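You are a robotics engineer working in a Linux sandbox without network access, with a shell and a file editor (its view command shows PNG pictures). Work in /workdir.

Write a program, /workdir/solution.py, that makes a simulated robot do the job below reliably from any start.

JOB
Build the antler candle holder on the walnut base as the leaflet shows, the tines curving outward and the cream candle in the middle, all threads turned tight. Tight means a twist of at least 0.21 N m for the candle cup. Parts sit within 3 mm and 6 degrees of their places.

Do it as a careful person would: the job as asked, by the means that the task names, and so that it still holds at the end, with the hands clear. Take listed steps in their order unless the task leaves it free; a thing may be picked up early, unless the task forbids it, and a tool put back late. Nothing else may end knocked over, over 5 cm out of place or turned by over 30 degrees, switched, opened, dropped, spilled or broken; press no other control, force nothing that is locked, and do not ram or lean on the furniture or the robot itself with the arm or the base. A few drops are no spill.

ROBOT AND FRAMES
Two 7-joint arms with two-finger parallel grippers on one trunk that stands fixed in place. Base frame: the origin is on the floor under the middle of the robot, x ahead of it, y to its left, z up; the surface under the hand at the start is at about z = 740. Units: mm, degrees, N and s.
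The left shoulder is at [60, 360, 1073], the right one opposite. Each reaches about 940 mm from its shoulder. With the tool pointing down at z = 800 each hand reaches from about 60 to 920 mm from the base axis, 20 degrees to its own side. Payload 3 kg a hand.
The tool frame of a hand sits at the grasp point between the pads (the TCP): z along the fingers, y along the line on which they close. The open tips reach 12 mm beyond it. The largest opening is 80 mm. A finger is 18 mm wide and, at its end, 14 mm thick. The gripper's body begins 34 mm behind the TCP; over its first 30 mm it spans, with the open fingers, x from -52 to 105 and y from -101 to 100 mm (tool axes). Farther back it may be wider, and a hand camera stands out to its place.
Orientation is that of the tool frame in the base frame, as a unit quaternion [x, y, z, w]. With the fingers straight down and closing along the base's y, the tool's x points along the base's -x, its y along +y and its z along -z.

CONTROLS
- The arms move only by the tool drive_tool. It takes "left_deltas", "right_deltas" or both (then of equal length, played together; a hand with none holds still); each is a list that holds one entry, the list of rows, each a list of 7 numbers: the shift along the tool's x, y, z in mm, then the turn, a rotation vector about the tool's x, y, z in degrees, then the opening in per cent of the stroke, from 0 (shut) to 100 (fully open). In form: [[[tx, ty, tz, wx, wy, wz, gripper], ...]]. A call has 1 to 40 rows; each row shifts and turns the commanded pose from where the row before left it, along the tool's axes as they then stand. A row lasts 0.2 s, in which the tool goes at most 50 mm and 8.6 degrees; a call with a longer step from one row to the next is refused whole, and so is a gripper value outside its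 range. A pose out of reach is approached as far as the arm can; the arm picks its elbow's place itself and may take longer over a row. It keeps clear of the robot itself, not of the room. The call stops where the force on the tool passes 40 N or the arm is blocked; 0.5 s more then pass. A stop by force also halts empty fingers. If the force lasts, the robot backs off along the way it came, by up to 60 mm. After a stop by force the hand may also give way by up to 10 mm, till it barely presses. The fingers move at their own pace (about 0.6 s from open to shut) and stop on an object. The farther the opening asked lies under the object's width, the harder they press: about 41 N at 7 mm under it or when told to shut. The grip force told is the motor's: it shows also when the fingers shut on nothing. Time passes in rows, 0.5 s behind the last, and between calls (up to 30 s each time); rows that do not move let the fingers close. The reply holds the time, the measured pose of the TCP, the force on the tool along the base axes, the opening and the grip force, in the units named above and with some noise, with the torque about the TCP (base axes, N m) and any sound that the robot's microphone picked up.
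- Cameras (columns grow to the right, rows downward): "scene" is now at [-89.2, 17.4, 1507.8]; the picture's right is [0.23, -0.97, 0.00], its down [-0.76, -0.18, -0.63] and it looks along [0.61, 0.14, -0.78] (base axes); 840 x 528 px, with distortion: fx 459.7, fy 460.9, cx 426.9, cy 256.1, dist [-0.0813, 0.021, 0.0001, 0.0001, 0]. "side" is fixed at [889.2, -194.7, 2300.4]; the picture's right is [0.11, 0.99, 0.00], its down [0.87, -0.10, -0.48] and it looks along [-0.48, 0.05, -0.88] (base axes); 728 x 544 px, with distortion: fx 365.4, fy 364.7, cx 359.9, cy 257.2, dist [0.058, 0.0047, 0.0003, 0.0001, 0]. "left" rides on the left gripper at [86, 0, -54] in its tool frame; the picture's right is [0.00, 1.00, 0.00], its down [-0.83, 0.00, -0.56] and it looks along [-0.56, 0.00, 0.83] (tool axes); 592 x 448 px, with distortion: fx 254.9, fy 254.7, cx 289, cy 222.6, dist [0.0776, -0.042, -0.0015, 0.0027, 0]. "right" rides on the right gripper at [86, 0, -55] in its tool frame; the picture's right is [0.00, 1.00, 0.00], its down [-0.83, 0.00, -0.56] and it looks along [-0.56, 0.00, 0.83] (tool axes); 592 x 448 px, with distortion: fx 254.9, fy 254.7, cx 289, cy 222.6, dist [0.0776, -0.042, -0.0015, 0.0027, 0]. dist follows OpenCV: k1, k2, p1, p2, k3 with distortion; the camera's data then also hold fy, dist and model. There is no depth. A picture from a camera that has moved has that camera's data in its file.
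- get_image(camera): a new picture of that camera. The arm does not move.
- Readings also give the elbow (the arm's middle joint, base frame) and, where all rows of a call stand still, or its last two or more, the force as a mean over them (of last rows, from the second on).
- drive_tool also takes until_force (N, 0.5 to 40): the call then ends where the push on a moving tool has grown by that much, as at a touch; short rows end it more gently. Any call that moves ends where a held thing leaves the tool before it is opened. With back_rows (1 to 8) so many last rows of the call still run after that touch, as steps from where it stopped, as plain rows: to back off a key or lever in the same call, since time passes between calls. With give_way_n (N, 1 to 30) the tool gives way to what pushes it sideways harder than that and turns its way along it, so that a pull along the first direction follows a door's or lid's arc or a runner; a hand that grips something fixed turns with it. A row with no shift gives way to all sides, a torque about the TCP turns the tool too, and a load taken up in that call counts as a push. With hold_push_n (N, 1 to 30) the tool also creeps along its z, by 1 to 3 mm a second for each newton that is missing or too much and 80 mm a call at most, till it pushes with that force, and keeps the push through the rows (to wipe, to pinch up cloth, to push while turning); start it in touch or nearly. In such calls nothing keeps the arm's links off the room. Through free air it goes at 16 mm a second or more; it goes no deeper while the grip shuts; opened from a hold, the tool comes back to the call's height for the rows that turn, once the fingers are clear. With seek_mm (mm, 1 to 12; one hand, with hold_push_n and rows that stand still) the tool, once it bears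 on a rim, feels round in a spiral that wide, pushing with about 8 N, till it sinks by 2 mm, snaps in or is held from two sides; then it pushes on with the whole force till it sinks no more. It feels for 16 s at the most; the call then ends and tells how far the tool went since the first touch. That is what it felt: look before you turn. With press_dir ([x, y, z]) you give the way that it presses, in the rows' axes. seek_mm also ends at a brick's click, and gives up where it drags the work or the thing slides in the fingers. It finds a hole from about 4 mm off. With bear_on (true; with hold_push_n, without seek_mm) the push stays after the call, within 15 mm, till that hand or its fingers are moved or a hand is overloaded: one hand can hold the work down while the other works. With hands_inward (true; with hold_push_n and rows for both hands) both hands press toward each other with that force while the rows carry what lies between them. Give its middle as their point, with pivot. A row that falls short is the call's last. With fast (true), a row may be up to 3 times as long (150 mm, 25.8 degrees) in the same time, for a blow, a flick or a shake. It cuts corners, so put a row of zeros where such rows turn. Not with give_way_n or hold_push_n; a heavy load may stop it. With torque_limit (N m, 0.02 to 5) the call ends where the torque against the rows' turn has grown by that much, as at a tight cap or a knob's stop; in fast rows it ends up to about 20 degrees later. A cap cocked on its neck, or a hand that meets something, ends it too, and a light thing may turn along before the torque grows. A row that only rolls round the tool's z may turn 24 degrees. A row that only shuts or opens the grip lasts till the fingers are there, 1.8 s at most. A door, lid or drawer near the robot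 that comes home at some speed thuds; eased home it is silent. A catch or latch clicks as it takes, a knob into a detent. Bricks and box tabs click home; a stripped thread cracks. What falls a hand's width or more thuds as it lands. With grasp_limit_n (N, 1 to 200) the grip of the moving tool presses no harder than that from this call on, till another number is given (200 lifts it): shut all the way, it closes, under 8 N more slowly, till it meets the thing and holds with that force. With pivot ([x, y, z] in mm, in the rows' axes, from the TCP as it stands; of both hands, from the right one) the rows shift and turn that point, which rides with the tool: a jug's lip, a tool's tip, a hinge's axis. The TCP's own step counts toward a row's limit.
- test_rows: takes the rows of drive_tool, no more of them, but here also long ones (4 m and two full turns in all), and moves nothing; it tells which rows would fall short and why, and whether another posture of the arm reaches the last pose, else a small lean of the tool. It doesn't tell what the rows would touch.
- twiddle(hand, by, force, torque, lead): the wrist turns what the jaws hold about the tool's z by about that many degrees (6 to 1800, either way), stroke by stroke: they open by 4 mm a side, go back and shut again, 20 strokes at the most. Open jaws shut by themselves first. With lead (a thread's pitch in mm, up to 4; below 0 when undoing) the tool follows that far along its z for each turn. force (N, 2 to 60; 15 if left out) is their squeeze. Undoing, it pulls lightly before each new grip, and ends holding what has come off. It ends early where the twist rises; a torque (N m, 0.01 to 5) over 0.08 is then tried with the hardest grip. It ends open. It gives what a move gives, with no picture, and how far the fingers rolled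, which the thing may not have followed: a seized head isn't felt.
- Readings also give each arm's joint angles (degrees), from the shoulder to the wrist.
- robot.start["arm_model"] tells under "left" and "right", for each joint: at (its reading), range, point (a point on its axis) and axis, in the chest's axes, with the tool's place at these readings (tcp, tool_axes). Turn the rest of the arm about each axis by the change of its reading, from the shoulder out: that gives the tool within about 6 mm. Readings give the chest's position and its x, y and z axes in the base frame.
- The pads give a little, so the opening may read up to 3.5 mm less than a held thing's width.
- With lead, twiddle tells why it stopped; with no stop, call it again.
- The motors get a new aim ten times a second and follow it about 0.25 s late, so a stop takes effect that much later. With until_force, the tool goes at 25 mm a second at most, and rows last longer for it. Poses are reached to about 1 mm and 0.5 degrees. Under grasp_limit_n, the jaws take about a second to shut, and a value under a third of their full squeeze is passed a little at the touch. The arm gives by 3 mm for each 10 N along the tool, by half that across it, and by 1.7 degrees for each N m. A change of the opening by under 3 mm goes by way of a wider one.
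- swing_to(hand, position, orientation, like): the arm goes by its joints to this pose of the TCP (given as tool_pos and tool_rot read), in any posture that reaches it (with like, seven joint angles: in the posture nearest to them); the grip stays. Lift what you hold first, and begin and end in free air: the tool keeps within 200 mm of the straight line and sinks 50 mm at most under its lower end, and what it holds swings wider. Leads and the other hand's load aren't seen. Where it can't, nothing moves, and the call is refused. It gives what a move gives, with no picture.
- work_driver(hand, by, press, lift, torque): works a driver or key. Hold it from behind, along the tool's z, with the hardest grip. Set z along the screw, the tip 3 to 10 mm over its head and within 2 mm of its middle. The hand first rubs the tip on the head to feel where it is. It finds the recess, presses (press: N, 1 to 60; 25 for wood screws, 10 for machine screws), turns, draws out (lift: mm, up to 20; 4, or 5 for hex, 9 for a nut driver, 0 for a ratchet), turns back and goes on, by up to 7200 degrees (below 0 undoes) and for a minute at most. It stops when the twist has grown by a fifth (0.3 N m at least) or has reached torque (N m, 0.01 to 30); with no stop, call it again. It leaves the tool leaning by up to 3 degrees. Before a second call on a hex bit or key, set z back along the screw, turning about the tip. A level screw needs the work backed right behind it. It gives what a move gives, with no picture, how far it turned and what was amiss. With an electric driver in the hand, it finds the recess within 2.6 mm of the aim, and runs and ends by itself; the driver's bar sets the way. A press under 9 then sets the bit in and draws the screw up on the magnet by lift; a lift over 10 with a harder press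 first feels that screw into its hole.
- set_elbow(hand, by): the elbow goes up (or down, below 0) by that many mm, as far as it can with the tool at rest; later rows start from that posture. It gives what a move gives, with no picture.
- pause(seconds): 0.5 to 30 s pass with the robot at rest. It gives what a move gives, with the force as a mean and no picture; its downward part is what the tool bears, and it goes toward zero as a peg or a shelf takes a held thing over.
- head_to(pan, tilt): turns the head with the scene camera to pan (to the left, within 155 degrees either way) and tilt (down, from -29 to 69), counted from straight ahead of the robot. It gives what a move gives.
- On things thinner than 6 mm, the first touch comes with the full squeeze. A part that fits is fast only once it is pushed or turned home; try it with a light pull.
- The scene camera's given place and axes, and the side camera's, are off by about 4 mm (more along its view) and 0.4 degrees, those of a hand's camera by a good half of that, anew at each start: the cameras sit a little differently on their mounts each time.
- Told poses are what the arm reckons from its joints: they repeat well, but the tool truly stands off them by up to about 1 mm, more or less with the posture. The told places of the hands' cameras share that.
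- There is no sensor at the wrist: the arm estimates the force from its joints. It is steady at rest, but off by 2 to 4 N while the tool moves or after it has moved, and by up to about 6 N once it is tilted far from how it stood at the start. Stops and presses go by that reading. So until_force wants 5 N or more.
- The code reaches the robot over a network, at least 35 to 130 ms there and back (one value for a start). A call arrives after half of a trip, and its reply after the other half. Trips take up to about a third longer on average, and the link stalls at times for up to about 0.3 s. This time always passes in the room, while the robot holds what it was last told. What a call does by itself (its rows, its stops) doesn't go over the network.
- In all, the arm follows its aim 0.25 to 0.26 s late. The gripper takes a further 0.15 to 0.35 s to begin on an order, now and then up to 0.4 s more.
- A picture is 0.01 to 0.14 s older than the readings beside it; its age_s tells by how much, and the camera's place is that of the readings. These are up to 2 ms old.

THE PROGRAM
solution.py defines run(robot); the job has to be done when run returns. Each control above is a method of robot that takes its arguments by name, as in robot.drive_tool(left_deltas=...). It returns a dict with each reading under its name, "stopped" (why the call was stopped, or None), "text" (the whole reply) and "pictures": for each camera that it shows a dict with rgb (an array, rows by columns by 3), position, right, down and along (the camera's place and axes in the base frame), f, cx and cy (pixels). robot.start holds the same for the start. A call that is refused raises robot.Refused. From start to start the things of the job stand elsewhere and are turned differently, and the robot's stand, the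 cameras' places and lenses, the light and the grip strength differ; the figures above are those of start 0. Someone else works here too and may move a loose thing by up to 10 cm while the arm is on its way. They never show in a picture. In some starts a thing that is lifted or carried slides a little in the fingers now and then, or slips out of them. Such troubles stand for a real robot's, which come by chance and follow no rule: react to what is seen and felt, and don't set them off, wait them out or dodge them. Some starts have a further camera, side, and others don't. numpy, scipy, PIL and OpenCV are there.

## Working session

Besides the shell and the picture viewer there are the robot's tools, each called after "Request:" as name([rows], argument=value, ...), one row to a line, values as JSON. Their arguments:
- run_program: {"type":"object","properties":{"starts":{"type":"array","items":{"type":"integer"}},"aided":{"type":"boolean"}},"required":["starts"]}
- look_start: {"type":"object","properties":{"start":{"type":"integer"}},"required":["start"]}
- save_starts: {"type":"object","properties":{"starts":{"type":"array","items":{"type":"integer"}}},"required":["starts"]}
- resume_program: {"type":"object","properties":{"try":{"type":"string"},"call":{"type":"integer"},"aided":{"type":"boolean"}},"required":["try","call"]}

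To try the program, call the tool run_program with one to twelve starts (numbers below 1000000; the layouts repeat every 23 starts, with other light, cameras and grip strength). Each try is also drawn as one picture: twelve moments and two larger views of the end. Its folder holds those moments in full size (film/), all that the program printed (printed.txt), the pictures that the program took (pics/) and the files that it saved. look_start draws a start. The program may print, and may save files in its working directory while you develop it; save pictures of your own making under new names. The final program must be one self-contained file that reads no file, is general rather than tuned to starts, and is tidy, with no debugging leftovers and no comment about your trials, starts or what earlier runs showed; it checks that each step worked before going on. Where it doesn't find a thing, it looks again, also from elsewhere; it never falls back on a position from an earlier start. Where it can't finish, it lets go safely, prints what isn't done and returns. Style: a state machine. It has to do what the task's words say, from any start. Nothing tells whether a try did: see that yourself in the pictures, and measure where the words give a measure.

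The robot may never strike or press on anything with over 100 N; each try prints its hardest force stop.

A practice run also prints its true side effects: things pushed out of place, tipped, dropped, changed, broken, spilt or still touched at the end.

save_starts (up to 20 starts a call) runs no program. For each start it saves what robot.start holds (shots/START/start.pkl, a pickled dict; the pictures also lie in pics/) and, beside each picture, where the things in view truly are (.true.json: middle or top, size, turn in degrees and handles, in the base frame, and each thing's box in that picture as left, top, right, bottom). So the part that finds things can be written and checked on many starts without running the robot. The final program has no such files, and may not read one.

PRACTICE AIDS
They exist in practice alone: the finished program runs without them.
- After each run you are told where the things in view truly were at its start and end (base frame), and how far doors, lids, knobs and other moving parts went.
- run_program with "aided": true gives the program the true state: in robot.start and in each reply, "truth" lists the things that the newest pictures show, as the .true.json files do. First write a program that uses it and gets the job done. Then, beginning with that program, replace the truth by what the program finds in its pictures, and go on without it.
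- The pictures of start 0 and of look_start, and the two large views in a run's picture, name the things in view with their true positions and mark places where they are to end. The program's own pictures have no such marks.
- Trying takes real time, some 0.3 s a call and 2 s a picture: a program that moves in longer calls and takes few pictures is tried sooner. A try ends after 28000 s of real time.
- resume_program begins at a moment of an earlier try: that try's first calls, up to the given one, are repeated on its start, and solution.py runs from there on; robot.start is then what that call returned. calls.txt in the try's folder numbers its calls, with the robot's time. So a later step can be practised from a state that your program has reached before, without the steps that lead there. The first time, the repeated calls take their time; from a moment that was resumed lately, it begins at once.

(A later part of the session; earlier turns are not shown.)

```bash
cd /workdir; cat dev/src/f_plan* 
```

```text
# ----------------------------------------------------------------------------- planning

LOOK_BACK = 55.0
TIP_CLEARANCE, PAN_FLOOR = 1.5, 4.0
LEANS = (0, 15, -15, 30, -28, 45, -42, 58)
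GRIP_HEIGHTS = {CROWN: [17], SLEEVE: [25], PAN: [10], CUP: [26], RED: [60], CREAM: [60],
                TINE: [11, 24, 38, 52, -9]}
MOST_SKEW = {CROWN: 15, SLEEVE: 26, PAN: 3, CUP: 16, RED: 7, CREAM: 7, TINE: 60}
TAKE_HEIGHT = 50.0


@dataclass(eq=False)
class Seat:
    """Where a part ends, in the walnut base's frame, and how far it slides in to get there."""

    kind: Kind
    pose: np.ndarray
    depth: float


def leaflet_steps():
    """The leaflet's steps in order. Within a step the middle comes last, as it stands highest."""
    def on_studs(kinds, height, depth):
        return [Seat(kind, shift(stud + (height - STUDS[0, 2]) * Z), depth) for kind, stud in zip(kinds, STUDS)]

    return ([Seat(CROWN, shift(40 * Z), 73)] + on_studs([SLEEVE] * 3, 40, 47)
            + on_studs([PAN] * 3, 74, 13) + on_studs([CUP] * 3, 76.5, 10.5)
            + [Seat(TINE, shift(hole) @ turn(90 * np.sign(hole[1]) * Z), PEG_LENGTH) for hole in HOLES]
            + on_studs([RED, RED, CREAM], 90.5, 18))


@dataclass(eq=False)
class Grasp:
    """A way to take a thing.

    hold is the tool's pose in the thing's frame, width what the jaws will read, play how much
    wider than needed they come, and short how far the TCP stays off the thing's axis.
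    """

    thing: Thing
    hold: np.ndarray
    width: float
    play: float = 16.0
    short: tuple = (0.0, 0.0, 0.0)

    @property
    def back(self):
        """The way from the grasp to the pose that the hand looks and comes from."""
        _, across, ahead = (self.thing.pose @ self.hold)[:3, :3].T
        return LOOK_BACK * unit(Z - across[2] * across - 0.5 * ahead)

    def opening(self):
        own = apply(inv(self.hold), self.thing.kind.cloud) + self.short
        back = self.back @ (self.thing.pose @ self.hold)[:3, :3]
        own = np.vstack([own - share * back for share in (0, 0.1, 0.2)])
        between = own[(abs(own[:, 0]) < 11) & (own[:, 2] < 12)]
        return max(self.width, 2 * abs(between[:, 1]).max(initial=0)) + self.play

    @property
    def pose(self):
        """The tool's pose, raised as far as the fingertips need to clear the table."""
        pose = self.thing.pose @ self.hold @ shift(np.negative(self.short))
        tips = apply(pose, hand_corners(round(self.opening))[:16 * len(FINGER_BOXES)])
        return shift(max(0, TABLE + TIP_CLEARANCE - tips[:, 2].min()) * Z) @ pose

    @property
    def stations(self):
        pose, back = self.pose, self.back
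        return [(shift(share * back) @ pose, self.opening) for share in (0, 1, 0.3, 0.6)]

    @property
    def flaw(self):
        """The cost of a thing that lies off the pads' middle; infinite if it can't be gripped."""
        pose = self.pose
        x, y, z = origin(inv(pose) @ self.thing.pose @ self.hold)
        if (abs(x) > 7 or abs(y) > 3 or z > 9 or self.opening > OPEN
                or gap_to(BODY_BOXES, pose, self.thing.cloud, 2.0) < 2):
            return np.inf
        return 0.6 * max(0, abs(x) - 3) + 0.8 * max(0, z - 5)


@dataclass(eq=False)
class Drag(Grasp):
    """A way to slide a thing over the table with the shut fingertips, through some offsets."""

    offsets: tuple = ()
    opening = flaw = 0.0

    @property
    def stations(self):
        pose = self.pose
        return super().stations + [(shift(offset) @ pose, 0.0) for offset in
                                   (*along(self.offsets), self.offsets[-1] + self.back)]


def along(offsets, step=15.0):
    """Points on the way from nought through some offsets."""
    return np.vstack([np.linspace(a, b, int(norm(b - a) / step) + 2)[1:]
                      for a, b in zip((np.zeros(3), *offsets), offsets)])


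def sections(thing, heights=None):
    """Yields (cost, pose, width) for the cross-sections at which a thing may be gripped."""
    for rank, height in enumerate(heights or GRIP_HEIGHTS[thing.kind]):
        section, radius = tine_section(height) if thing.kind is TINE else (shift(height * Z), thing.kind.width / 2)
        yield 0.4 * rank ** 2, thing.pose @ section, 2 * radius


def plain_grasps(thing, heights=None, leans=LEANS):
    """Yields (cost, grasp) for the ways to close level jaws squarely across a thing's axis."""
    for cost, section, width in sections(thing, heights):
        axis = section[:3, 2]
        for yaw in range(0, 360, 15) if abs(axis[2]) > 0.99 else heading(axis) + np.array([90, 270]):
            for lean, play in itertools.product(leans, (16, 8)):
                pose = shift(origin(section)) @ turn(yaw * Z) @ DOWN @ turn(lean * Y)
                yield cost + 0.1 * abs(lean) + (16 - play) / 4, Grasp(thing, inv(thing.pose) @ pose, width, play)


@functools.cache
def slanted_tools():
    """Orientations of the tool of any yaw that lean and tilt sideways as well."""
    shares = (np.arange(2500)[:, None] * (0.819173, 0.671044, 0.549700)) % 1
    return [turn(360 * a * Z) @ DOWN @ turn((60 * b - 30) * X) @ turn((108 * c - 45) * Y) for a, b, c in shares]


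def cramped_grasps(thing):
    """Yields (cost, grasp) for grasps with the jaws askew or just the fingertips, for tight spots."""
    shorts = itertools.cycle([(0, 0, 0), (0, 0, 6), (4, 0, 3), (-4, 0, 3), (0, 0, 3)])
    for cost, section, width in sections(thing):
        place = inv(thing.pose) @ shift(origin(section))
        for tool, short in zip(slanted_tools(), shorts):
            skew = np.degrees(np.arcsin(min(1, abs(tool[:3, 1] @ section[:3, 2]))))
            if skew < MOST_SKEW[thing.kind]:
                yield (cost + 3 + 10 * (1 + tool[2, 2]) + 14 * (skew / MOST_SKEW[thing.kind]) ** 2,
                       Grasp(thing, place @ tool, width, 7, short))


def drags(pan, offsets):
    """Yields (cost, drag) for the ways to pull a pan with the fingertips inside its rim."""
    for tool in slanted_tools():
        tips = apply(tool, np.vstack([FINGER[0], FINGER[0] * (1, -1, 1)]))
        tips -= tips[:, 2].min() * Z
        low = tips[tips[:, 2] < pan.kind.height - 3]
        for ahead in (14, 10, 5, 0):
            place = ahead * unit(offsets[-1]) - tips[tips[:, 2] < 2].mean(0) * (1, 1, 0)
            if (norm((low + place)[:, :2], axis=1) < 18 + 0.5 * low[:, 2]).all():
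                height = PAN_FLOOR - (apply(tool, FINGER[0][0]) - tips[0])[2]
                pose = shift(origin(pan.pose) + place + height * Z) @ tool
                yield 10 * (1 + tool[2, 2]), Drag(pan, inv(pan.pose) @ pose, 0, offsets=offsets)
                break


def tine_takes(tine):
    """Yields (cost, grasp) for the ways to take a tine from its tip, so that its peg is free."""
    section, radius = tine_section(TAKE_HEIGHT)
    for slant, spin in itertools.product((26, 16, 6), (0, 180)):
        hold = shift(origin(section)) @ turn(slant * Y) @ turn(spin * Z) @ DOWN
        yield 0.1 * (26 - slant), Grasp(tine, hold, 2 * radius + 1, 14)


def mounting_grasps(thing):
    """The grasps with which a thing can go straight to its seat."""
    if thing.axis[2] < 0.9:
        return []
    return tine_takes(thing) if thing.kind is TINE else plain_grasps(thing, leans=[0])


def offering_grasps(thing):
    """The grasps with which a lying tine can be held out to the other hand, tip first."""
    if thing.kind is not TINE or abs(thing.axis[2]) > 0.4:
        return []
    return [(cost, grasp) for cost, grasp in plain_grasps(thing, GRIP_HEIGHTS[TINE][:1], [0])
            if grasp.pose[:3, 0] @ thing.axis < 0]


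def mounting_poses(seat, base, held):
    """Yields (cost, pose) for the tool's poses that put a held part in its seat."""
    for yaw in [0] if held.kind is TINE else range(0, 360, 15):
        pose = base.pose @ seat.pose @ turn(yaw * Z) @ inv(held.pose)
        yield 3 * abs(pose[:3, 0] @ base.pose[:3, 0]), pose


def drop_height(seat, held):
    """How far over its seat a part has to be let go, lest the stud meet the palm."""
    return max(0.0, seat.depth - origin(held.pose)[2] - 29)


def mounting_stations(seat, held, pose, opening):
    return [(shift(height * Z) @ pose, opening) for height in (drop_height(seat, held), seat.depth + 25)]


def overhead(x, y, yaw=0.0, height=370.0):
    """The tool's pose that puts the hand's camera over a place, looking steeply down."""
    tool = turn(yaw * Z) @ turn(15 * Y) @ DOWN
    return shift((x, y, TABLE + height) - apply(tool, origin(CAMERA_MOUNT))) @ tool


def facing(point, distance, yaw, lean):
    """The tool's pose from which the hand's camera looks straight at a point."""
    tool = turn(yaw * Z) @ DOWN @ turn(lean * Y)
    return shift(point - apply(tool @ CAMERA_MOUNT, distance * Z)) @ tool
```

```bash
cd /workdir; cat dev/src/g_job* 
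```

```text
# ----------------------------------------------------------------------------- the job

MOST_SETBACKS, MOST_SETBACKS_A_STEP = 30, 7
BASE_LEEWAY = (5, 5, 0.7, 0, 0, 4)
# Where to try for the hole, along the tool's x and y, when a part lands on its rim.
POKES = [(0, 0), (1.3, 0), (-1.3, 0), (0, 1.3), (0, -1.3), (2.6, 0), (-2.6, 0),
         (1.5, 1.5), (-1.5, 1.5), (1.5, -1.5), (-1.5, -1.5)]
THREAD_PITCH, THREAD_LENGTH = 1.25, 5.6
STROKE, LIGHT_GRIP, TIGHT = 216.0, 8.0, 0.3


class State(enum.Enum):
    WAKE = enum.auto()
    SURVEY = enum.auto()
    CHOOSE = enum.auto()
    SEEK = enum.auto()
    DRAG = enum.auto()
    PICK = enum.auto()
    SET_DOWN = enum.auto()
    HAND_OVER = enum.auto()
    MOUNT = enum.auto()
    SCREW = enum.auto()
    CHECK = enum.auto()
    RECOVER = enum.auto()
    FINISH = enum.auto()
    END = enum.auto()


DETOURS = {State.MOUNT: 0, State.HAND_OVER: 5, State.SET_DOWN: 20, State.DRAG: 20}


class Job:
    """The state machine. Each state is the method of its name, which returns the next state."""

    def __init__(self, robot):
        self.robot = robot
        self.left, self.right = Arm(robot, "left"), Arm(robot, "right")
        self.world = World()
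        self.seats = leaflet_steps()
        self.arm = self.grasp = self.purpose = None
        self.failed_grasps = []
        self.setbacks = []

    def run(self):
        state = State.WAKE
        while state is not State.END:
            try:
                state = getattr(self, state.name.lower())()
            except (Setback, self.robot.Refused) as trouble:
                print(f"{state.name}: {trouble}")
                self.setbacks.append(len(self.seats))
                state = State.END if state is State.FINISH else State.RECOVER

    # ------------------------------------------------------------------------- moving

    def other(self, arm):
        return self.right if arm is self.left else self.left

    def parking(self, arm):
        if arm is self.left:
            return shift((370, self.world.edge - 140, TABLE + 280)) @ DOWN
        return shift((330, -520, TABLE + 280)) @ DOWN

    def obstacles(self, arm, without=None, other_pose=None):
        """What an arm has to avoid, with the other hand where it is or at a given pose."""
        other = self.other(arm)
        hand = apply(other.pose if other_pose is None else other_pose, hand_cloud(round(other.width)))
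        return Obstacles(arm, np.vstack([self.world.cloud(without), hand]),
                         self.world.back, self.world.edge + WALL_GAP)

    def alone(self, arm, without=None):
        """What an arm has to avoid once the other one is parked."""
        return self.obstacles(arm, without, self.parking(self.other(arm)))

    def travel(self, arm, goal):
        arm.go(*self.obstacles(arm).route(goal))

    def park(self, arm):
        if norm(origin(arm.pose) - origin(self.parking(arm))) > 15:
            self.travel(arm, self.parking(arm))

    # ------------------------------------------------------------------------- looking

    def sweep(self):
        """Takes both cameras over the table and returns each arm's snapshots."""
        edge = self.world.edge
        tour = [(overhead(430, edge - 410), overhead(430, edge - 830)),
                (overhead(680, edge - 410), overhead(680, edge - 830)),
                (overhead(680, edge - 170), overhead(680, edge - 620)),
                (overhead(780, edge - 45, -90), overhead(430, edge - 620)),
                (overhead(520, edge - 45, -90),)]
        snapshots = {self.left: [], self.right: []}
        for stop in tour:
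            goals = dict(zip(snapshots, stop))
            for arm, goal in goals.items():
                while arm.strain(goal) > 6 and goal[0, 3] > 400:
                    goal[0, 3] -= 10
                if stop is tour[0] and self.world.standing:
                    self.travel(arm, goal)
                arm.opening = OPEN
            go_together({arm: [goal] for arm, goal in goals.items()})
            for arm in goals:
                snapshots[arm].append(arm.snapshot())
        return snapshots

    def take_in(self, views):
        """Brings what is known of the table up to date with views of all of it."""
        self.world.forget_moved(views)
        self.world.find_missing(views)
        self.world.map_clutter(views)

    def look_for(self, kind, point, arm):
        """Looks at a place from one side after another till a part of this kind is found."""
        before, views = self.world.missing(kind), []
        self.park(self.other(arm))
        obstacles = self.obstacles(arm)
        poses = [facing(point, distance, yaw, lean) for distance in (210, 270)
                 for yaw in range(0, 360, 30) for lean in (15, -10)]
        while len(views) < 3 and self.world.missing(kind) == before:
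            def novelty(pose):
                return sum(max(0, 120 - norm(origin(pose @ CAMERA_MOUNT - view.pose))) for view in views) / 10

            pose, _ = cheapest([(norm(origin(pose) - point) / 30 + norm(turn_of(inv(arm.pose) @ pose)) / 40
                                 + novelty(pose), pose) for pose in poses],
                               lambda pose: obstacles.cost([(pose, OPEN)]))
            if pose is None:
                return
            arm.opening = OPEN
            self.travel(arm, pose)
            views.append(arm.look())
            self.world.find_missing(views, kinds=[kind], near=point)

    def find_base(self, view, pivot, extra=()):
        """Measures the base afresh; it may have turned about the point last worked at."""
        base = self.world.base
        for yaw in (0, 4, -4, 8, -8, 13, -13, 19, -19):
            motion = about(pivot, turn(yaw * Z))
            trial = base.moved(motion)
            trial.pose[2, 3] = TABLE
            others = ([t for t in self.world.standing if t is not base] + list(extra)
                      + [part.moved(trial.pose) for part in self.world.built])
            if fit(trial, [view], BASE_LEEWAY, others, reach=10.0) > 0.55:
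                base.pose = trial.pose
                return
        raise Setback("the base is not where it was")

    def gauge(self, arm, view):
        """Measures how the held part sits in the fingers."""
        part = arm.held.moved(view.tool)
        leeway = (1.5, 1, 1.5, 3, 1.5, 5) if part.kind is TINE else (3, 0.3, 0.3, 0, 0, 0)
        agreement = fit(part, [view], leeway, frame=view.tool, reach=6.0)
        if agreement > 0.4:
            arm.held = part.moved(inv(view.tool))
        return agreement

    # ------------------------------------------------------------------------- choosing

    def best_mounting(self, held, opening):
        """The best pose of the left tool for putting a held part in the next seat, and its cost."""
        seat, obstacles = self.seats[0], self.alone(self.left)
        return cheapest(mounting_poses(seat, self.world.base, held),
                        lambda pose: obstacles.cost(mounting_stations(seat, held, pose, opening)))

    def best_of(self, ways):
        """The best (arm, purpose, grasp) and its cost, of ways given as (arm, purpose, grasps)."""
        obstacles = functools.cache(self.alone)

        def cost(option):
            arm, purpose, grasp = option
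            if arm.strain(grasp.pose) == np.inf or (total := grasp.flaw) == np.inf:
                return np.inf
            total += obstacles(arm, grasp.thing).cost(grasp.stations)
            total += 8 * sum(np.allclose(grasp.pose, pose, atol=(0.3, 0.3, 0.3, 8)) for pose in self.failed_grasps)
            if total < np.inf and purpose is State.MOUNT and grasp.thing.kind is TINE:
                total += self.best_mounting(Thing(TINE, inv(grasp.hold)), grasp.opening)[1]
            return total

        return cheapest([(own + DETOURS[purpose], (arm, purpose, grasp))
                         for arm, purpose, grasps in ways for own, grasp in grasps], cost)

    def arms_near(self, thing):
        return [arm for arm in (self.left, self.right) if norm(thing.heart - arm.shoulder) < 980]

    def relays(self, things, grasps):
        return [(arm, State.SET_DOWN, grasps(thing)) for thing in things for arm in self.arms_near(thing)]

    def free_slides(self, thing):
        """The shortest ways to slide a thing toward the robot, clear of the leaflets' front."""
        tree = cKDTree(self.world.cloud(thing))
        front = min((leaflet.kind.corners[:, 0].min() for leaflet in self.world.leaflets), default=np.inf)
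        length = max(40.0, origin(thing.pose)[0] - (front - 35))
        slides = [(side * Y - share * length * X,) for share in (1, 0.7, 0.4) for side in (0, 25, -25)]
        return [offsets for offsets in slides
                if tree.query(thing.cloud[::5] + along(offsets)[:, None])[0].min() > 5][:2]

    def ways_to(self, things):
        """Yields the ways to get one of these things on its way: the simple ones, then last resorts."""
        ways = [(self.left, State.MOUNT, list(mounting_grasps(thing))) for thing in things]
        ways += [(self.right, State.HAND_OVER, offering_grasps(thing)) for thing in things]
        yield ways + self.relays(things, plain_grasps), DETOURS[State.SET_DOWN] + 14
        yield ways + self.relays(things, plain_grasps) + self.relays(things, cramped_grasps), np.inf
        yield [(arm, State.DRAG, drags(thing, offsets)) for thing in things if thing.kind is PAN
               for arm in self.arms_near(thing) for offsets in self.free_slides(thing)], np.inf
        for thing in things:
            neighbours = [other for other in self.world.standing if other.kind in GRIP_HEIGHTS
                          and other not in things and norm(other.heart - thing.heart) < 230]
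            for other in sorted(neighbours, key=lambda other: norm(other.heart - thing.heart) - 2 * other.heart[2]):
                yield self.relays([other], plain_grasps) + self.relays([other], cramped_grasps), np.inf

    def best_place(self, arm):
        """The grasp with which to leave the held part on the table, so that it can go on from there."""
        held = arm.held
        taker, next_grasps = ((self.right, offering_grasps) if held.kind is TINE
                              else (self.left, mounting_grasps))
        tilts = [tine_lying(1), tine_lying(-1)] if held.kind is TINE else [UPRIGHT]
        rests = [rest for tilt in tilts for rest in laid(held.kind, tilt, range(0, 360, 30))
                 if (rest.pose @ inv(held.pose))[2, 2] < -0.3]
        handy = np.array([450, self.world.edge - 540, TABLE])
        own, takers = self.alone(arm), self.alone(taker)
        spots = [(0.02 * norm(spot - handy) + 0.15 * max(0, 90 - room), spot)
                 for spot, room in self.world.free_spots(55 if held.kind is TINE else 45)]
        options = [(cost + norm(turn_of(inv(arm.load.pose) @ rest.pose)) / 60,
                    Grasp(rest.moved(shift(spot * (1, 1, 0))), inv(held.pose), arm.width))
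                   for cost, spot in sorted(spots, key=lambda pair: pair[0])[:200:8] for rest in rests]

        def cost(grasp):
            total = own.cost(grasp.stations)
            if total < np.inf:
                total += cheapest(next_grasps(grasp.thing), lambda take: takers.cost(take.stations), 3)[1]
            return total

        return cheapest(options, cost, 12)[0]

    def best_meeting(self):
        """Where the right hand holds its tine out, and the grasp with which the left one takes it."""
        takes = [(cost + self.best_mounting(Thing(TINE, inv(grasp.hold)), grasp.opening)[1], grasp)
                 for cost, grasp in tine_takes(self.right.held)]
        offers = [(0.03 * (height + abs(yaw) + abs(y)),
                   shift((470, y, TABLE + height)) @ turn((90 + yaw) * Z) @ turn(-tilt * Y) @ DOWN)
                  for y in (0, -80, 80) for height in (110, 170) for yaw in (0, -25) for tilt in (60, 45)]
        rights = self.alone(self.right)

        def cost(option):
            offer, take = option
            pose = offer @ self.right.held.pose @ take.hold
            total = rights.cost([(offer, 40), (offer @ shift(-70 * Z), 40)])
            if total < np.inf:
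                stations = [(pose @ shift(-back * Z), take.opening) for back in (0, 25, LOOK_BACK)]
                total += self.obstacles(self.left, other_pose=offer).cost(stations)
            return total

        return cheapest([(a + b, (offer, take)) for a, offer in offers for b, take in takes], cost)[0]

    # ------------------------------------------------------------------------- the states

    def wake(self):
        """Finds the table's limits, calibrates the cameras and takes the first look round."""
        first = self.left.snapshot()
        self.left.calibrate([first])
        self.world.chart([self.left.develop(first)])
        views = []
        for arm, snapshots in self.sweep().items():
            arm.calibrate(snapshots)
            views += [arm.develop(snapshot) for snapshot in snapshots]
        self.world.chart(views)
        self.take_in(views)
        return State.CHOOSE

    def survey(self):
        """Looks over the whole table again."""
        self.take_in([arm.develop(snapshot) for arm, snapshots in self.sweep().items() for snapshot in snapshots])
        return State.CHOOSE

    def choose(self):
        """Decides which part is taken next, by which arm and how."""
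        if not self.seats:
            return State.FINISH
        for ways, most in self.ways_to(self.world.of_kind(self.seats[0].kind)):
            choice, cost = self.best_of(ways)
            if cost < most:
                self.arm, self.purpose, self.grasp = choice
                return State.DRAG if self.purpose is State.DRAG else State.PICK
        return State.SEEK

    def seek(self):
        raise Setback(f"no {self.seats[0].kind.name} is to be had")

    def reach_for(self, grasp):
        """Looks at the chosen part from close by and feels the fingers down to it."""
        arm, thing = self.arm, grasp.thing
        self.failed_grasps.append(grasp.pose)
        self.park(self.other(arm))
        arm.opening = max(grasp.opening, 40.0)
        self.travel(arm, shift(grasp.back) @ grasp.pose)
        leeway = TINE_LEEWAY if thing.kind is TINE else FLAT_LEEWAY
        if locate(thing, [arm.look()], np.multiply(leeway, (1, 1, 0.1, 0.5, 0.5, 0.5)),
                  self.world.besides(thing)) < 0.45:
            self.world.standing.remove(thing)
            raise Setback(f"the {thing.kind.name} is not where it was")
        arm.jaws(grasp.opening)
        arm.go(shift(0.8 * grasp.back) @ grasp.pose)
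        if arm.feel(origin(grasp.pose) - origin(arm.pose), force=9.0, pace=5.0) > 4:
            raise Setback(f"the fingers met something on the way to the {thing.kind.name}")

    def drag(self):
        """Pulls a pan that can't be gripped where it is out into the open."""
        arm, drag = self.arm, self.grasp
        self.reach_for(drag)
        self.world.standing.remove(drag.thing)
        arm.feel(drag.offsets[-1], force=10.0, pace=5.0)
        arm.go(shift(drag.back) @ arm.aim)
        self.look_for(drag.thing.kind, drag.thing.heart + drag.offsets[-1], arm)
        return State.CHOOSE

    def pick(self):
        """Grips the chosen part and lifts it."""
        arm, grasp = self.arm, self.grasp
        self.reach_for(grasp)
        arm.grip(grasp.thing, 0.8 * grasp.width - 2, 1.1 * grasp.width + 5)
        self.world.standing.remove(grasp.thing)
        lift = [shift((CANDLE_DEPTH + 4) * Z) @ arm.aim] if grasp.thing.sunk > -np.inf else []
        arm.go(*lift, shift(grasp.back) @ arm.aim)
        self.failed_grasps.pop()
        return self.purpose

    def set_down(self):
        """Leaves the held part on a free place of the table."""
        arm = self.left if self.left.held else self.right
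        kind, grasp = arm.held.kind, self.best_place(arm)
        if grasp is None:
            raise Setback(f"there is no free place for the {kind.name}")
        self.park(self.other(arm))
        self.travel(arm, shift(25 * Z) @ grasp.pose)
        if arm.feel(-28 * Z, force=6.0, pace=5.0) > 20:
            raise Setback(f"something is in the way of the {kind.name}")
        arm.let_go(min(OPEN, grasp.opening))
        arm.go(shift(grasp.back) @ arm.aim)
        self.look_for(kind, grasp.thing.heart, arm)
        return State.CHOOSE

    def hand_over(self):
        """The right hand holds its tine up and the left one takes it by the tip."""
        left, right = self.left, self.right
        meeting = self.best_meeting()
        if meeting is None:
            raise Setback("the hands have no room to meet")
        offer, take = meeting
        self.travel(right, offer)
        tine = right.load
        hand = [apply(right.pose, piece) for piece in hand_pieces(right.width)]
        obstacles, views = self.obstacles(left), []
        ready = tine.pose @ take.hold @ shift(-LOOK_BACK * Z)
        aside, _ = cheapest([(0.1 * abs(abs(spin) - 90) + 5 * pose[:3, 0] @ -offer[:3, 2], pose)
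                             for spin in (90, -90, 60, -60) for pose in [ready @ turn(spin * Z)]],
                            lambda pose: obstacles.cost([(pose, OPEN)]))
        left.opening = OPEN
        for pose in ([] if aside is None else [aside]) + [ready]:
            self.travel(left, pose)
            view = left.look()
            view.open = view.open_past(hand)
            views.insert(0, view)
        if fit(tine, views, (3, 3, 3, 6, 6, 6), frame=right.pose, reach=8.0, slack=0.4) < 0.4:
            raise Setback("the tine has shifted in the right hand")
        goal = tine.pose @ take.hold
        left.jaws(take.opening)
        left.settle(goal @ shift(-40 * Z))
        if left.feel(origin(goal) - origin(left.pose), force=9.0, pace=5.0) > 3:
            raise Setback("the left hand met something on the way to the tine")
        left.grip(tine, take.width - 5, take.width + 5)
        right.let_go(40)
        right.go(right.aim @ shift(-70 * Z))
        return State.MOUNT

    def mount(self):
        """Lines the held part up with its seat and feels it in."""
        arm, seat = self.left, self.seats[0]
        self.gauge(arm, arm.look())
        self.park(self.right)
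        opening = min(OPEN, arm.width + 14)
        goal, _ = self.best_mounting(arm.held, opening)
        if goal is None:
            raise Setback(f"the seat of the {seat.kind.name} is out of reach")
        place = inv(self.world.base.pose) @ goal @ arm.held.pose
        self.travel(arm, shift((seat.depth + 25) * Z) @ goal)
        view = arm.look()
        self.find_base(view, self.world.base.heart, [arm.load])
        goal = self.world.base.pose @ place @ inv(arm.held.pose)
        stop = THREAD_LENGTH if seat.kind is CUP else drop_height(seat, arm.held)
        for poke in POKES:
            aside = goal[:3, :2] @ poke * (1, 1, 0)
            arm.settle(shift((seat.depth + 3) * Z + aside) @ goal)
            arm.feel((stop - seat.depth - 4.5) * Z, force=8.0, pace=3.0)
            if (arm.pose - goal)[2, 3] < seat.depth - 3:
                break
            arm.go(shift(4 * Z) @ arm.aim)
        else:
            raise Setback(f"the {seat.kind.name} does not find its seat")
        if seat.kind is CUP:
            return State.SCREW
        if seat.kind is not CROWN:
            arm.feel((goal - arm.pose)[2, 3] * Z - 6 * Z, force=18.0, pace=3.0)
            if (arm.pose - goal)[2, 3] > 3:
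                raise Setback(f"the {seat.kind.name} does not go home")
        arm.let_go(opening)
        return State.CHECK

    def twist(self):
        """The torque about the vertical on the left tool at rest."""
        return np.mean([self.robot.pause(seconds=0.5)["left_torque"][2] for _ in range(4)])

    def screw(self):
        """Runs the cup down with a light grip, which slips at the bottom, and then tightens it."""
        arm = self.left
        opening = arm.width + 11
        arm.let_go(opening)
        first = arm.roll_range.mean() - STROKE / 2
        arm.roll_by(first - arm.roll)
        for stroke in range(1, 14):
            arm.jaws(0.0, grasp_limit_n=LIGHT_GRIP)
            if abs(arm.width - CUP.width) > 4:
                raise Setback("the cup is not on its stud")
            arm.roll_by(STROKE, lead=THREAD_PITCH)
            arm.jaws(opening)
            if stroke * STROKE < 360 * THREAD_LENGTH / THREAD_PITCH + 90:
                arm.roll_by(-STROKE)
                continue
            arm.roll_by(-STROKE / 2)
            arm.jaws(0.0, grasp_limit_n=200)
            arm.press(8.0)
            arm.roll_by(40, pace=1.5, torque_limit=TIGHT + 0.15)
            loaded = self.twist()
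            arm.jaws(opening)
            if loaded - self.twist() >= TIGHT:
                return State.CHECK
            arm.roll_by(-STROKE / 2 - 20, lead=2 * THREAD_PITCH)
        raise Setback("the cup does not come tight")

    def check(self):
        """Backs off and sees that the part is in its seat."""
        arm, seat = self.left, self.seats[0]
        arm.go(arm.aim @ shift(-45 * Z))
        view = arm.look()
        part = Thing(seat.kind, seat.pose, seat.depth if seat.kind in (RED, CREAM) else 0.0)
        self.world.built.append(part)
        self.seats.pop(0)
        self.find_base(view, origin(self.world.base.pose @ seat.pose))
        return State.CHOOSE

    def recover(self):
        """Gets the hands clear and empty after a setback, or gives up after too many."""
        if len(self.setbacks) > MOST_SETBACKS or self.setbacks.count(len(self.seats)) > MOST_SETBACKS_A_STEP:
            return State.FINISH
        for arm in (self.left, self.right):
            if self.obstacles(arm).gap(arm.pose, arm.width, carrying=True) < 15:
                arm.go(shift(45 * Z) @ arm.aim)
        return State.SET_DOWN if self.left.held or self.right.held else State.SURVEY

    def finish(self):
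        """Takes the hands clear and tells what is not done."""
        if self.seats:
            print("Not done:", ", ".join(seat.kind.name for seat in self.seats))
        self.park(self.right)
        self.park(self.left)
        return State.END


def run(robot):
    Job(robot).run()
```

```bash
cd /workdir/dev; cat ed.py; echo ------; cat m6.py; echo ------; cat m4.py; echo -----; cat tap.py; echo -----; cat core.py; echo ----; cat replay.py; echo ----; cat chk2.py; echo ----; cat t_survey.py; echo; cat why.py
```

```text
import glob
def sub(f,a,b):
    f=glob.glob('/workdir/dev/src/'+f+'*')[0] if len(f)==1 else f
    s=open(f).read();assert s.count(a)==1,(f,a,s.count(a));open(f,'w').write(s.replace(a,b))
def span(f,a,z,b):
    """replace from the text a up to (not including) the text z"""
    f=glob.glob('/workdir/dev/src/'+f+'*')[0] if len(f)==1 else f
    s=open(f).read();assert s.count(a)==1,(f,a,s.count(a));i=s.index(a);j=s.index(z,i+1) if z else len(s);open(f,'w').write(s[:i]+b+s[j:])
------
# dry planning of a whole job on the saved worlds, with a robot that only keeps its poses
from m4 import *
import core
class Dry:
    class Refused(Exception):pass
    def __init__(s,st): s.start=st;s.r=dict(st,stopped=None);s.t=0
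    def drive_tool(s,**k):
        s.r=dict(s.r);n=0
        for h in('left','right'):
            if h+'_deltas' in k:
                P=shift(s.r[h+'_tool_pos']);P[:3,:3]=Rotation.from_quat(s.r[h+'_tool_rot']).as_matrix();n=len(k[h+'_deltas'][0])
                for r in k[h+'_deltas'][0]:
                    assert norm(r[:3])<=50 and (norm(r[3:6])<=8.6 or norm(r[3:5])<1e-6),r
                    P=P@shift(r[:3])@turn(r[3:6])
                s.r[h+'_tool_pos']=origin(P);s.r[h+'_tool_rot']=Rotation.from_matrix(P[:3,:3]).as_quat();s.r[h+'_gripper_width']=r[6]*.8 or s.w[h]
        s.t+=n*.2+.6;return s.r
class FakeView:
    open=None
    def open_past(s,p):pass
core.locate=lambda *a,**k:1;core.fit=lambda *a,**k:1
Arm.look=lambda s:FakeView();Job.gauge=Job.find_base=lambda *a:1
def scr(s): s.left.let_go(40);return State.CHECK
Job.screw=scr
_bp=Job.best_place
def bp(s,a): g=_bp(s,a);s.lastp=g and g.thing;return g
Job.best_place=bp
def lf(s,k,p,a): s.world.standing.append(s.grasp.thing.moved(shift(s.grasp.offsets[-1])) if s.purpose is State.DRAG else s.lastp)
Job.look_for=lf
for s in map(int,sys.argv[1:]):
    R=Dry(start(s));j=Job(R);j.world=w=loadw(s);R.w={};o=[];t0=time.time();st=State.CHOOSE;T={}
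    while st is not State.END:
        try:
            t1=time.time();nx=getattr(j,st.name.lower())();T[st.name[:4]]=T.get(st.name[:4],0)+time.time()-t1
            if nx in(State.PICK,State.DRAG):
                g=j.grasp;R.w={'left':12,j.arm.name:g.width};lean=angle(g.pose[:3,2],-Z);gp=j.alone(j.arm,g.thing).gap(g.pose,g.opening)
                if j.purpose in(State.SET_DOWN,State.DRAG):o.append('%s%s:%s%s%s%s'%('DRAG'*(nx is State.DRAG)+'CLEAR'*(g.thing.kind is not j.seats[0].kind),g.thing.kind.name[:3],j.arm.name[0],'%.0f'%lean if lean>2 else '','o%.0f'%(g.opening-g.width) if g.play==7 else '','g%.0f'%gp if gp<6 else ''))
                if len(o)>25: break
            if nx is State.SEEK: o.append('NO %s %s'%(j.seats[0].kind.name,[t.heart[:2].round().tolist() for t in w.of_kind(j.seats[0].kind)]));j.seats.pop(0);nx=State.CHOOSE
            st=nx
        except Setback as e: o.append('FAIL %s %s %s'%(st.name,j.seats[0].kind.name,e));break
    print(s,'sim %.0f cpu %.0f'%(R.t,time.time()-t0),{k:round(v) for k,v in T.items() if v>8},*o,flush=True)
------
from chk2 import *
KN={k.name:k for k in KIT}
def loadw(s):
    w=World();w.__dict__.update(pickle.load(open('/workdir/v/world%02d.pkl'%s,'rb')));w.standing=[Thing(KN[n],p,u) for n,p,u in w.standing];w.leaflets=[leaflet(*l) for l in w.leaflets];return w
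if __name__=='__main__':
  R={}
  for s in range(22):
    V=views_of(s);w=loadw(s)
    if s==17: w.standing.append(Thing(BASE,shift((597,196,740))@turn(6*Z)))
    if s==12: w.standing.append(Thing(CUP,shift((913,364,740))))
    if s==0: w.standing.append(Thing(RED,shift((923,380,740))))
    for t in w.standing:
        for v in best_views(t.heart,V,w.besides(t)):
            m=cv2.erode((v.open-v.open_past(t.pieces)),np.ones((9,9),np.uint8))&v.open_to(t.heart,w.besides(t))
            if m.sum()>8:
                q=np.percentile(v.tone[m>0],[15,50,85],axis=0);R.setdefault(t.kind.name,[]).append(q)
                if t is w.standing[-1] and s in(0,12,17): print(s,t.kind.name,q.T.ravel())
    if s in(0,12,17):
        t=w.standing[-1];near=best_views(t.heart,V,w.besides(t));print(fit(t,near,FLAT_LEEWAY,w.things),likeness(t,near,[v.open_to(t.heart,w.besides(t)) for v in near]))
    for v in V:
        G=w.places[w.green&~w.footprint(w.things,40)&(w.places[...,1]>w.edge-780)&(w.places[...,1]<w.edge-10)&(w.places[...,0]<800)];px=v.project(G);R.setdefault('table',[]).append(np.percentile(v.read(v.tone,px)[v.read(v.open,px)>0],[2,50,96],axis=0))
  for k,q in R.items():
    q=np.array(q);print(k,'a lo',np.percentile(q[:,0,0],[2,50]),'med',np.percentile(q[:,1,0],[0,50,100]),'hi',np.percentile(q[:,2,0],[50,98]),'| b lo',np.percentile(q[:,0,1],[2,50]),'med',np.percentile(q[:,1,1],[0,50,100]),'hi',np.percentile(q[:,2,1],[50,98]),'L',np.percentile(q[:,1,2],[2,50,98]))
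-----

# ===== development wrapper
import pickle,time,traceback,os
np.set_printoptions(suppress=True,precision=1,linewidth=200)
def log(*a):
    with open('log.txt','a') as f: print(*a,file=f)
class Tap:
    def __init__(s,robot): s._r=robot;s.start=robot.start;s.Refused=robot.Refused;s.n=0;s.rec=[];s.truth=None;s.t=0;s.last=robot.start
    def __getattr__(s,name):
        if name.startswith('_'): raise AttributeError(name)
        def call(**k):
            r=getattr(s._r,name)(**k);s.n+=1;s.rec.append((name,k,{a:b for a,b in r.items() if a!='pictures'}))
            if name=='get_image': s.truth=r.get('truth');log(s.n,'pic',k['camera']);return r
            s.t=r['t'];s.last=r
            extra=[l[:110] for l in r['text'].split('\n') if not l.startswith(('left_','right_','left joints','right joints','chest','head','t:','stops so'))]
            for h in('left','right'):
                if h+'_deltas' in k or k.get('hand')==h or (name=='pause' and h=='left'):
                    log(s.n,h[0],name[:3],len(k.get(h+'_deltas',[[]])[0]),*['%s=%s'%(a[:9],b) for a,b in k.items() if 'deltas' not in a],'t',r['t'],'p',np.array(r[h+'_tool_pos']),'F',np.round(r[h+'_contact_force']).astype(int),'Tz',r[h+'_torque'][2],'w',r[h+'_gripper_width'],round(r[h+'_gripper_force']),'q',*np.round(r[h+'_joint angles']).astype(int),'ey',round(r[h+'_elbow'][1]),*extra)
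            return r
        return call
-----
# loads the program's sources for offline work
import sys,glob,pickle,json,time;sys.path.insert(0,'/workdir/dev')
for _f in sorted(glob.glob('/workdir/dev/src/*.py')): exec(compile(open(_f).read(),_f,'exec'))
from geo import loadpic,start,truth,gain
from mont import mont
np.set_printoptions(suppress=True,precision=2,linewidth=170)
def table_tone0(views):
    t=np.vstack([v.read(v.tone,px)[v.read(v.open,px)>0] for v in views for px in [v.project(grid(np.arange(300,820,8.),np.arange(-300,500,8.),TABLE))]])[:,:2]
    m=np.median(t[t[:,0]<np.percentile(t[:,0],30)],0)
    for i in range(5): m=np.median(t[norm(t-m,axis=1)<.08],0)
    return m
def prep(pics,s,h,widths=None,calpics=None):
    d=start(s);v0=View(d['pictures'][h]);bias=origin(v0.pose@inv(CAMERA_MOUNT))-d[h+'_tool_pos']
    V=[View(p) for p in pics];C=[View(p) for p in calpics] if calpics else V[:8]
    e=mount_error(C,80);m=table_tone0(C)
    for i,v in enumerate(V):
        v.tool=shift(-bias)@v.pose@inv(CAMERA_MOUNT);v.pose=v.tool@shift(e)@CAMERA_MOUNT
        v.open=v.open_past([apply(v.tool,p) for p in hand_pieces(widths[i] if widths else 80)]);v.tone[...,:2]-=m
    return V
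def survey_views(s,run='006'):
    S=pickle.load(open(f'/workdir/runs/{run}_start{s}/survey.pkl','rb'))
    return [v for h in('left','right') for v in prep([p for a,p,r in S if a==h],s,h)]
def zoom(v,things,c=None,half=45,N=320,edges=True,others=(),g=1.7):
    c=things[0].heart if c is None else np.array(c,float);px=v.project(c);r=half*v.lens[0,0]/apply(inv(v.pose),c)[2];k=N/2/r
    M=np.array([[-k,0,N/2+k*px[0]],[0,-k,N/2+k*px[1]]]);im=gain(cv2.warpAffine(v.rgb*(.6+.4*v.open[...,None]),M,(N,N),flags=cv2.INTER_CUBIC),g)
    for t in things:
        P,n,o,cl,_=find_edges(t,v,v.open_to(t.heart,[x for x in others if x is not t]),2.)
        for p,nn,oo,c_ in zip(v.project(P),n,o,cl):
            q=M@np.r_[p,1];e=M@np.r_[p+nn*oo,1]
            if edges: cv2.line(im,tuple(q.round().astype(int)),tuple(e.round().astype(int)),(255,0,255),1)
            cv2.circle(im,tuple(q.round().astype(int)),1,(0,255,255) if c_>.6 else (60,60,255),-1)
    return im
----
from core import *
import os
class Replay:
    """Plays back the replies of a recorded try."""
    class Refused(Exception): pass
    def __init__(s,folder):
        s.f=folder;s.start,s.rec=pickle.load(open(folder+'/rec.pkl','rb'));s.n=0
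        s.pics=sorted([f for f in glob.glob(folder+'/pics/*.png') if '/000_' not in f],key=lambda f:int(os.path.basename(f).split('_')[0]));s.k=0
    def __getattr__(s,name):
        if name.startswith('_'): raise AttributeError(name)
        def call(**k):
            nm,k0,r=s.rec[s.n];s.n+=1;assert nm==name,(s.n,nm,name)
            if name=='get_image': r=dict(r,pictures={k['camera']:loadpic(s.pics[s.k])});s.k+=1
            return r
        return call
----
import os;os.environ['OMP_NUM_THREADS']=os.environ['OPENBLAS_NUM_THREADS']='1'
from replay import *
from chk import plan_view
def views_of(s):
    F=sorted(glob.glob(f'/workdir/runs/01[01]_start{s}/rec.pkl'))
    if not F: return survey_views(s)
    R=Replay(os.path.dirname(F[0]));P=[(f,loadpic(f)) for f in R.pics[1:]]
    return [v for h in('left','right') for v in prep([p for f,p in P if h in f],s,h)]
if __name__=='__main__':
  for s in map(int,sys.argv[1:]):
    V=views_of(s);w=World();t0=time.time();w.chart(V);w.find_missing(V);w.map_clutter(V)
    T=truth(s);bad=[]
    for t in w.standing:
        ctr=apply(t.pose,(t.kind.corners.min(0)+t.kind.corners.max(0))/2);d=min([norm(ctr-x['centre']) for x in T if x['name'].endswith(t.kind.name.split()[-1])]+[999])
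        if (d>6 and t.kind not in(CUP,RACK)) or t.conf<.7: bad.append('%s c%.2f e%.0f %s'%(t.kind.name,t.conf,d,t.heart.round()))
    print(s,'%.0fs'%(time.time()-t0),w.edge,bad,'MISSING',[k.name for k in KIT if w.missing(k)],flush=True)
    cv2.imwrite('v/plan%02d.png'%(s%23),plan_view(w,V)[...,::-1])
    w.leaflets=[(t.kind.corners[:,0].min(),w.back,(t.kind.corners[:,1].min(),t.kind.corners[:,1].max())) for t in w.leaflets]
    w.standing=[(t.kind.name,t.pose,t.sunk) for t in w.standing];pickle.dump(w.__dict__,open('/workdir/v/world%02d.pkl'%s,'wb'))
----
def run(robot):
    robot=Tap(robot);j=Job(robot)
    j.wake();S=j.sweep()
    print(j.world.edge,os.path.exists('/workdir/dev/tap.py'),os.getcwd(),os.cpu_count())
    pickle.dump((robot.start,robot.rec),open('rec.pkl','wb'))

from m4 import *
class R0:
    def __init__(s,st):s.start=st
def why(ob,p,op):
    c=apply(p,hand_corners(round(op)));wr,el,b,r=ob.arm.posture(p);fa=np.linspace(wr,el,6)[:4]
    own=apply(inv(p),ob.points);D=np.array([norm(own-own.clip(l,h),axis=1) for l,h in hand_boxes(op,2.)]);i,k=np.unravel_index(D.argmin(),D.shape)
    return 'st %.0f bend %.0f roll %.0f | z %.1f body %.0f wall %.0f fa %.0f %.0f box%d %.0f %s'%(norm(wr-ob.arm.shoulder),b,r,c[:,2].min()-740,c[-72:,2].min()-740,(ob.walls-c[:,:2]).min(),(ob.walls-fa[:,:2]).min()-70,norm(ob.tall-fa[:,None],axis=2).min(initial=99),i,D.min(),ob.points[k].round())
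if __name__=='__main__':
  for s,k,xy,Y_ in((1,PAN,(906,-179),((0,-28),(30,-28),(180,30))),(6,PAN,(826,-160),((-90,15),(90,0),(60,-15),(180,30)))):
    j=Job(R0(start(s)));j.world=w=loadw(s);w.standing=[t for t in w.standing if t.kind not in(SLEEVE,CROWN)];t=min(w.of_kind(k),key=lambda t:norm(t.heart[:2]-xy));a=j.right
    ob=j.alone(a,t).around(t.heart)
    for yaw,lean in Y_: print(s,yaw,lean,why(ob,over_table(shift(origin(t.pose)+GRIP_HEIGHTS[k][0]*Z)@turn(yaw*Z)@DOWN@turn(lean*Y)),k.width+8))
  V=views_of(6);ims=[]
  for v in V[5:8]:
    im=gain(v.rgb,1.4)
    for l in w.leaflets:
        C=l.pieces[0]
        for a,b in itertools.combinations(C,2):
            if (a!=b).sum()==1 or (a[1]==b[1] and a[2]==748 and a[0]<900 and b[2]>900 and b[0]<1020): cv2.line(im,*[tuple(v.project(q).round().astype(int).tolist()) for q in(a,b)],(0,255,255),1)
    ims.append(im[::-1,::-1])
  mont(ims,3,'../v/a.png')
```

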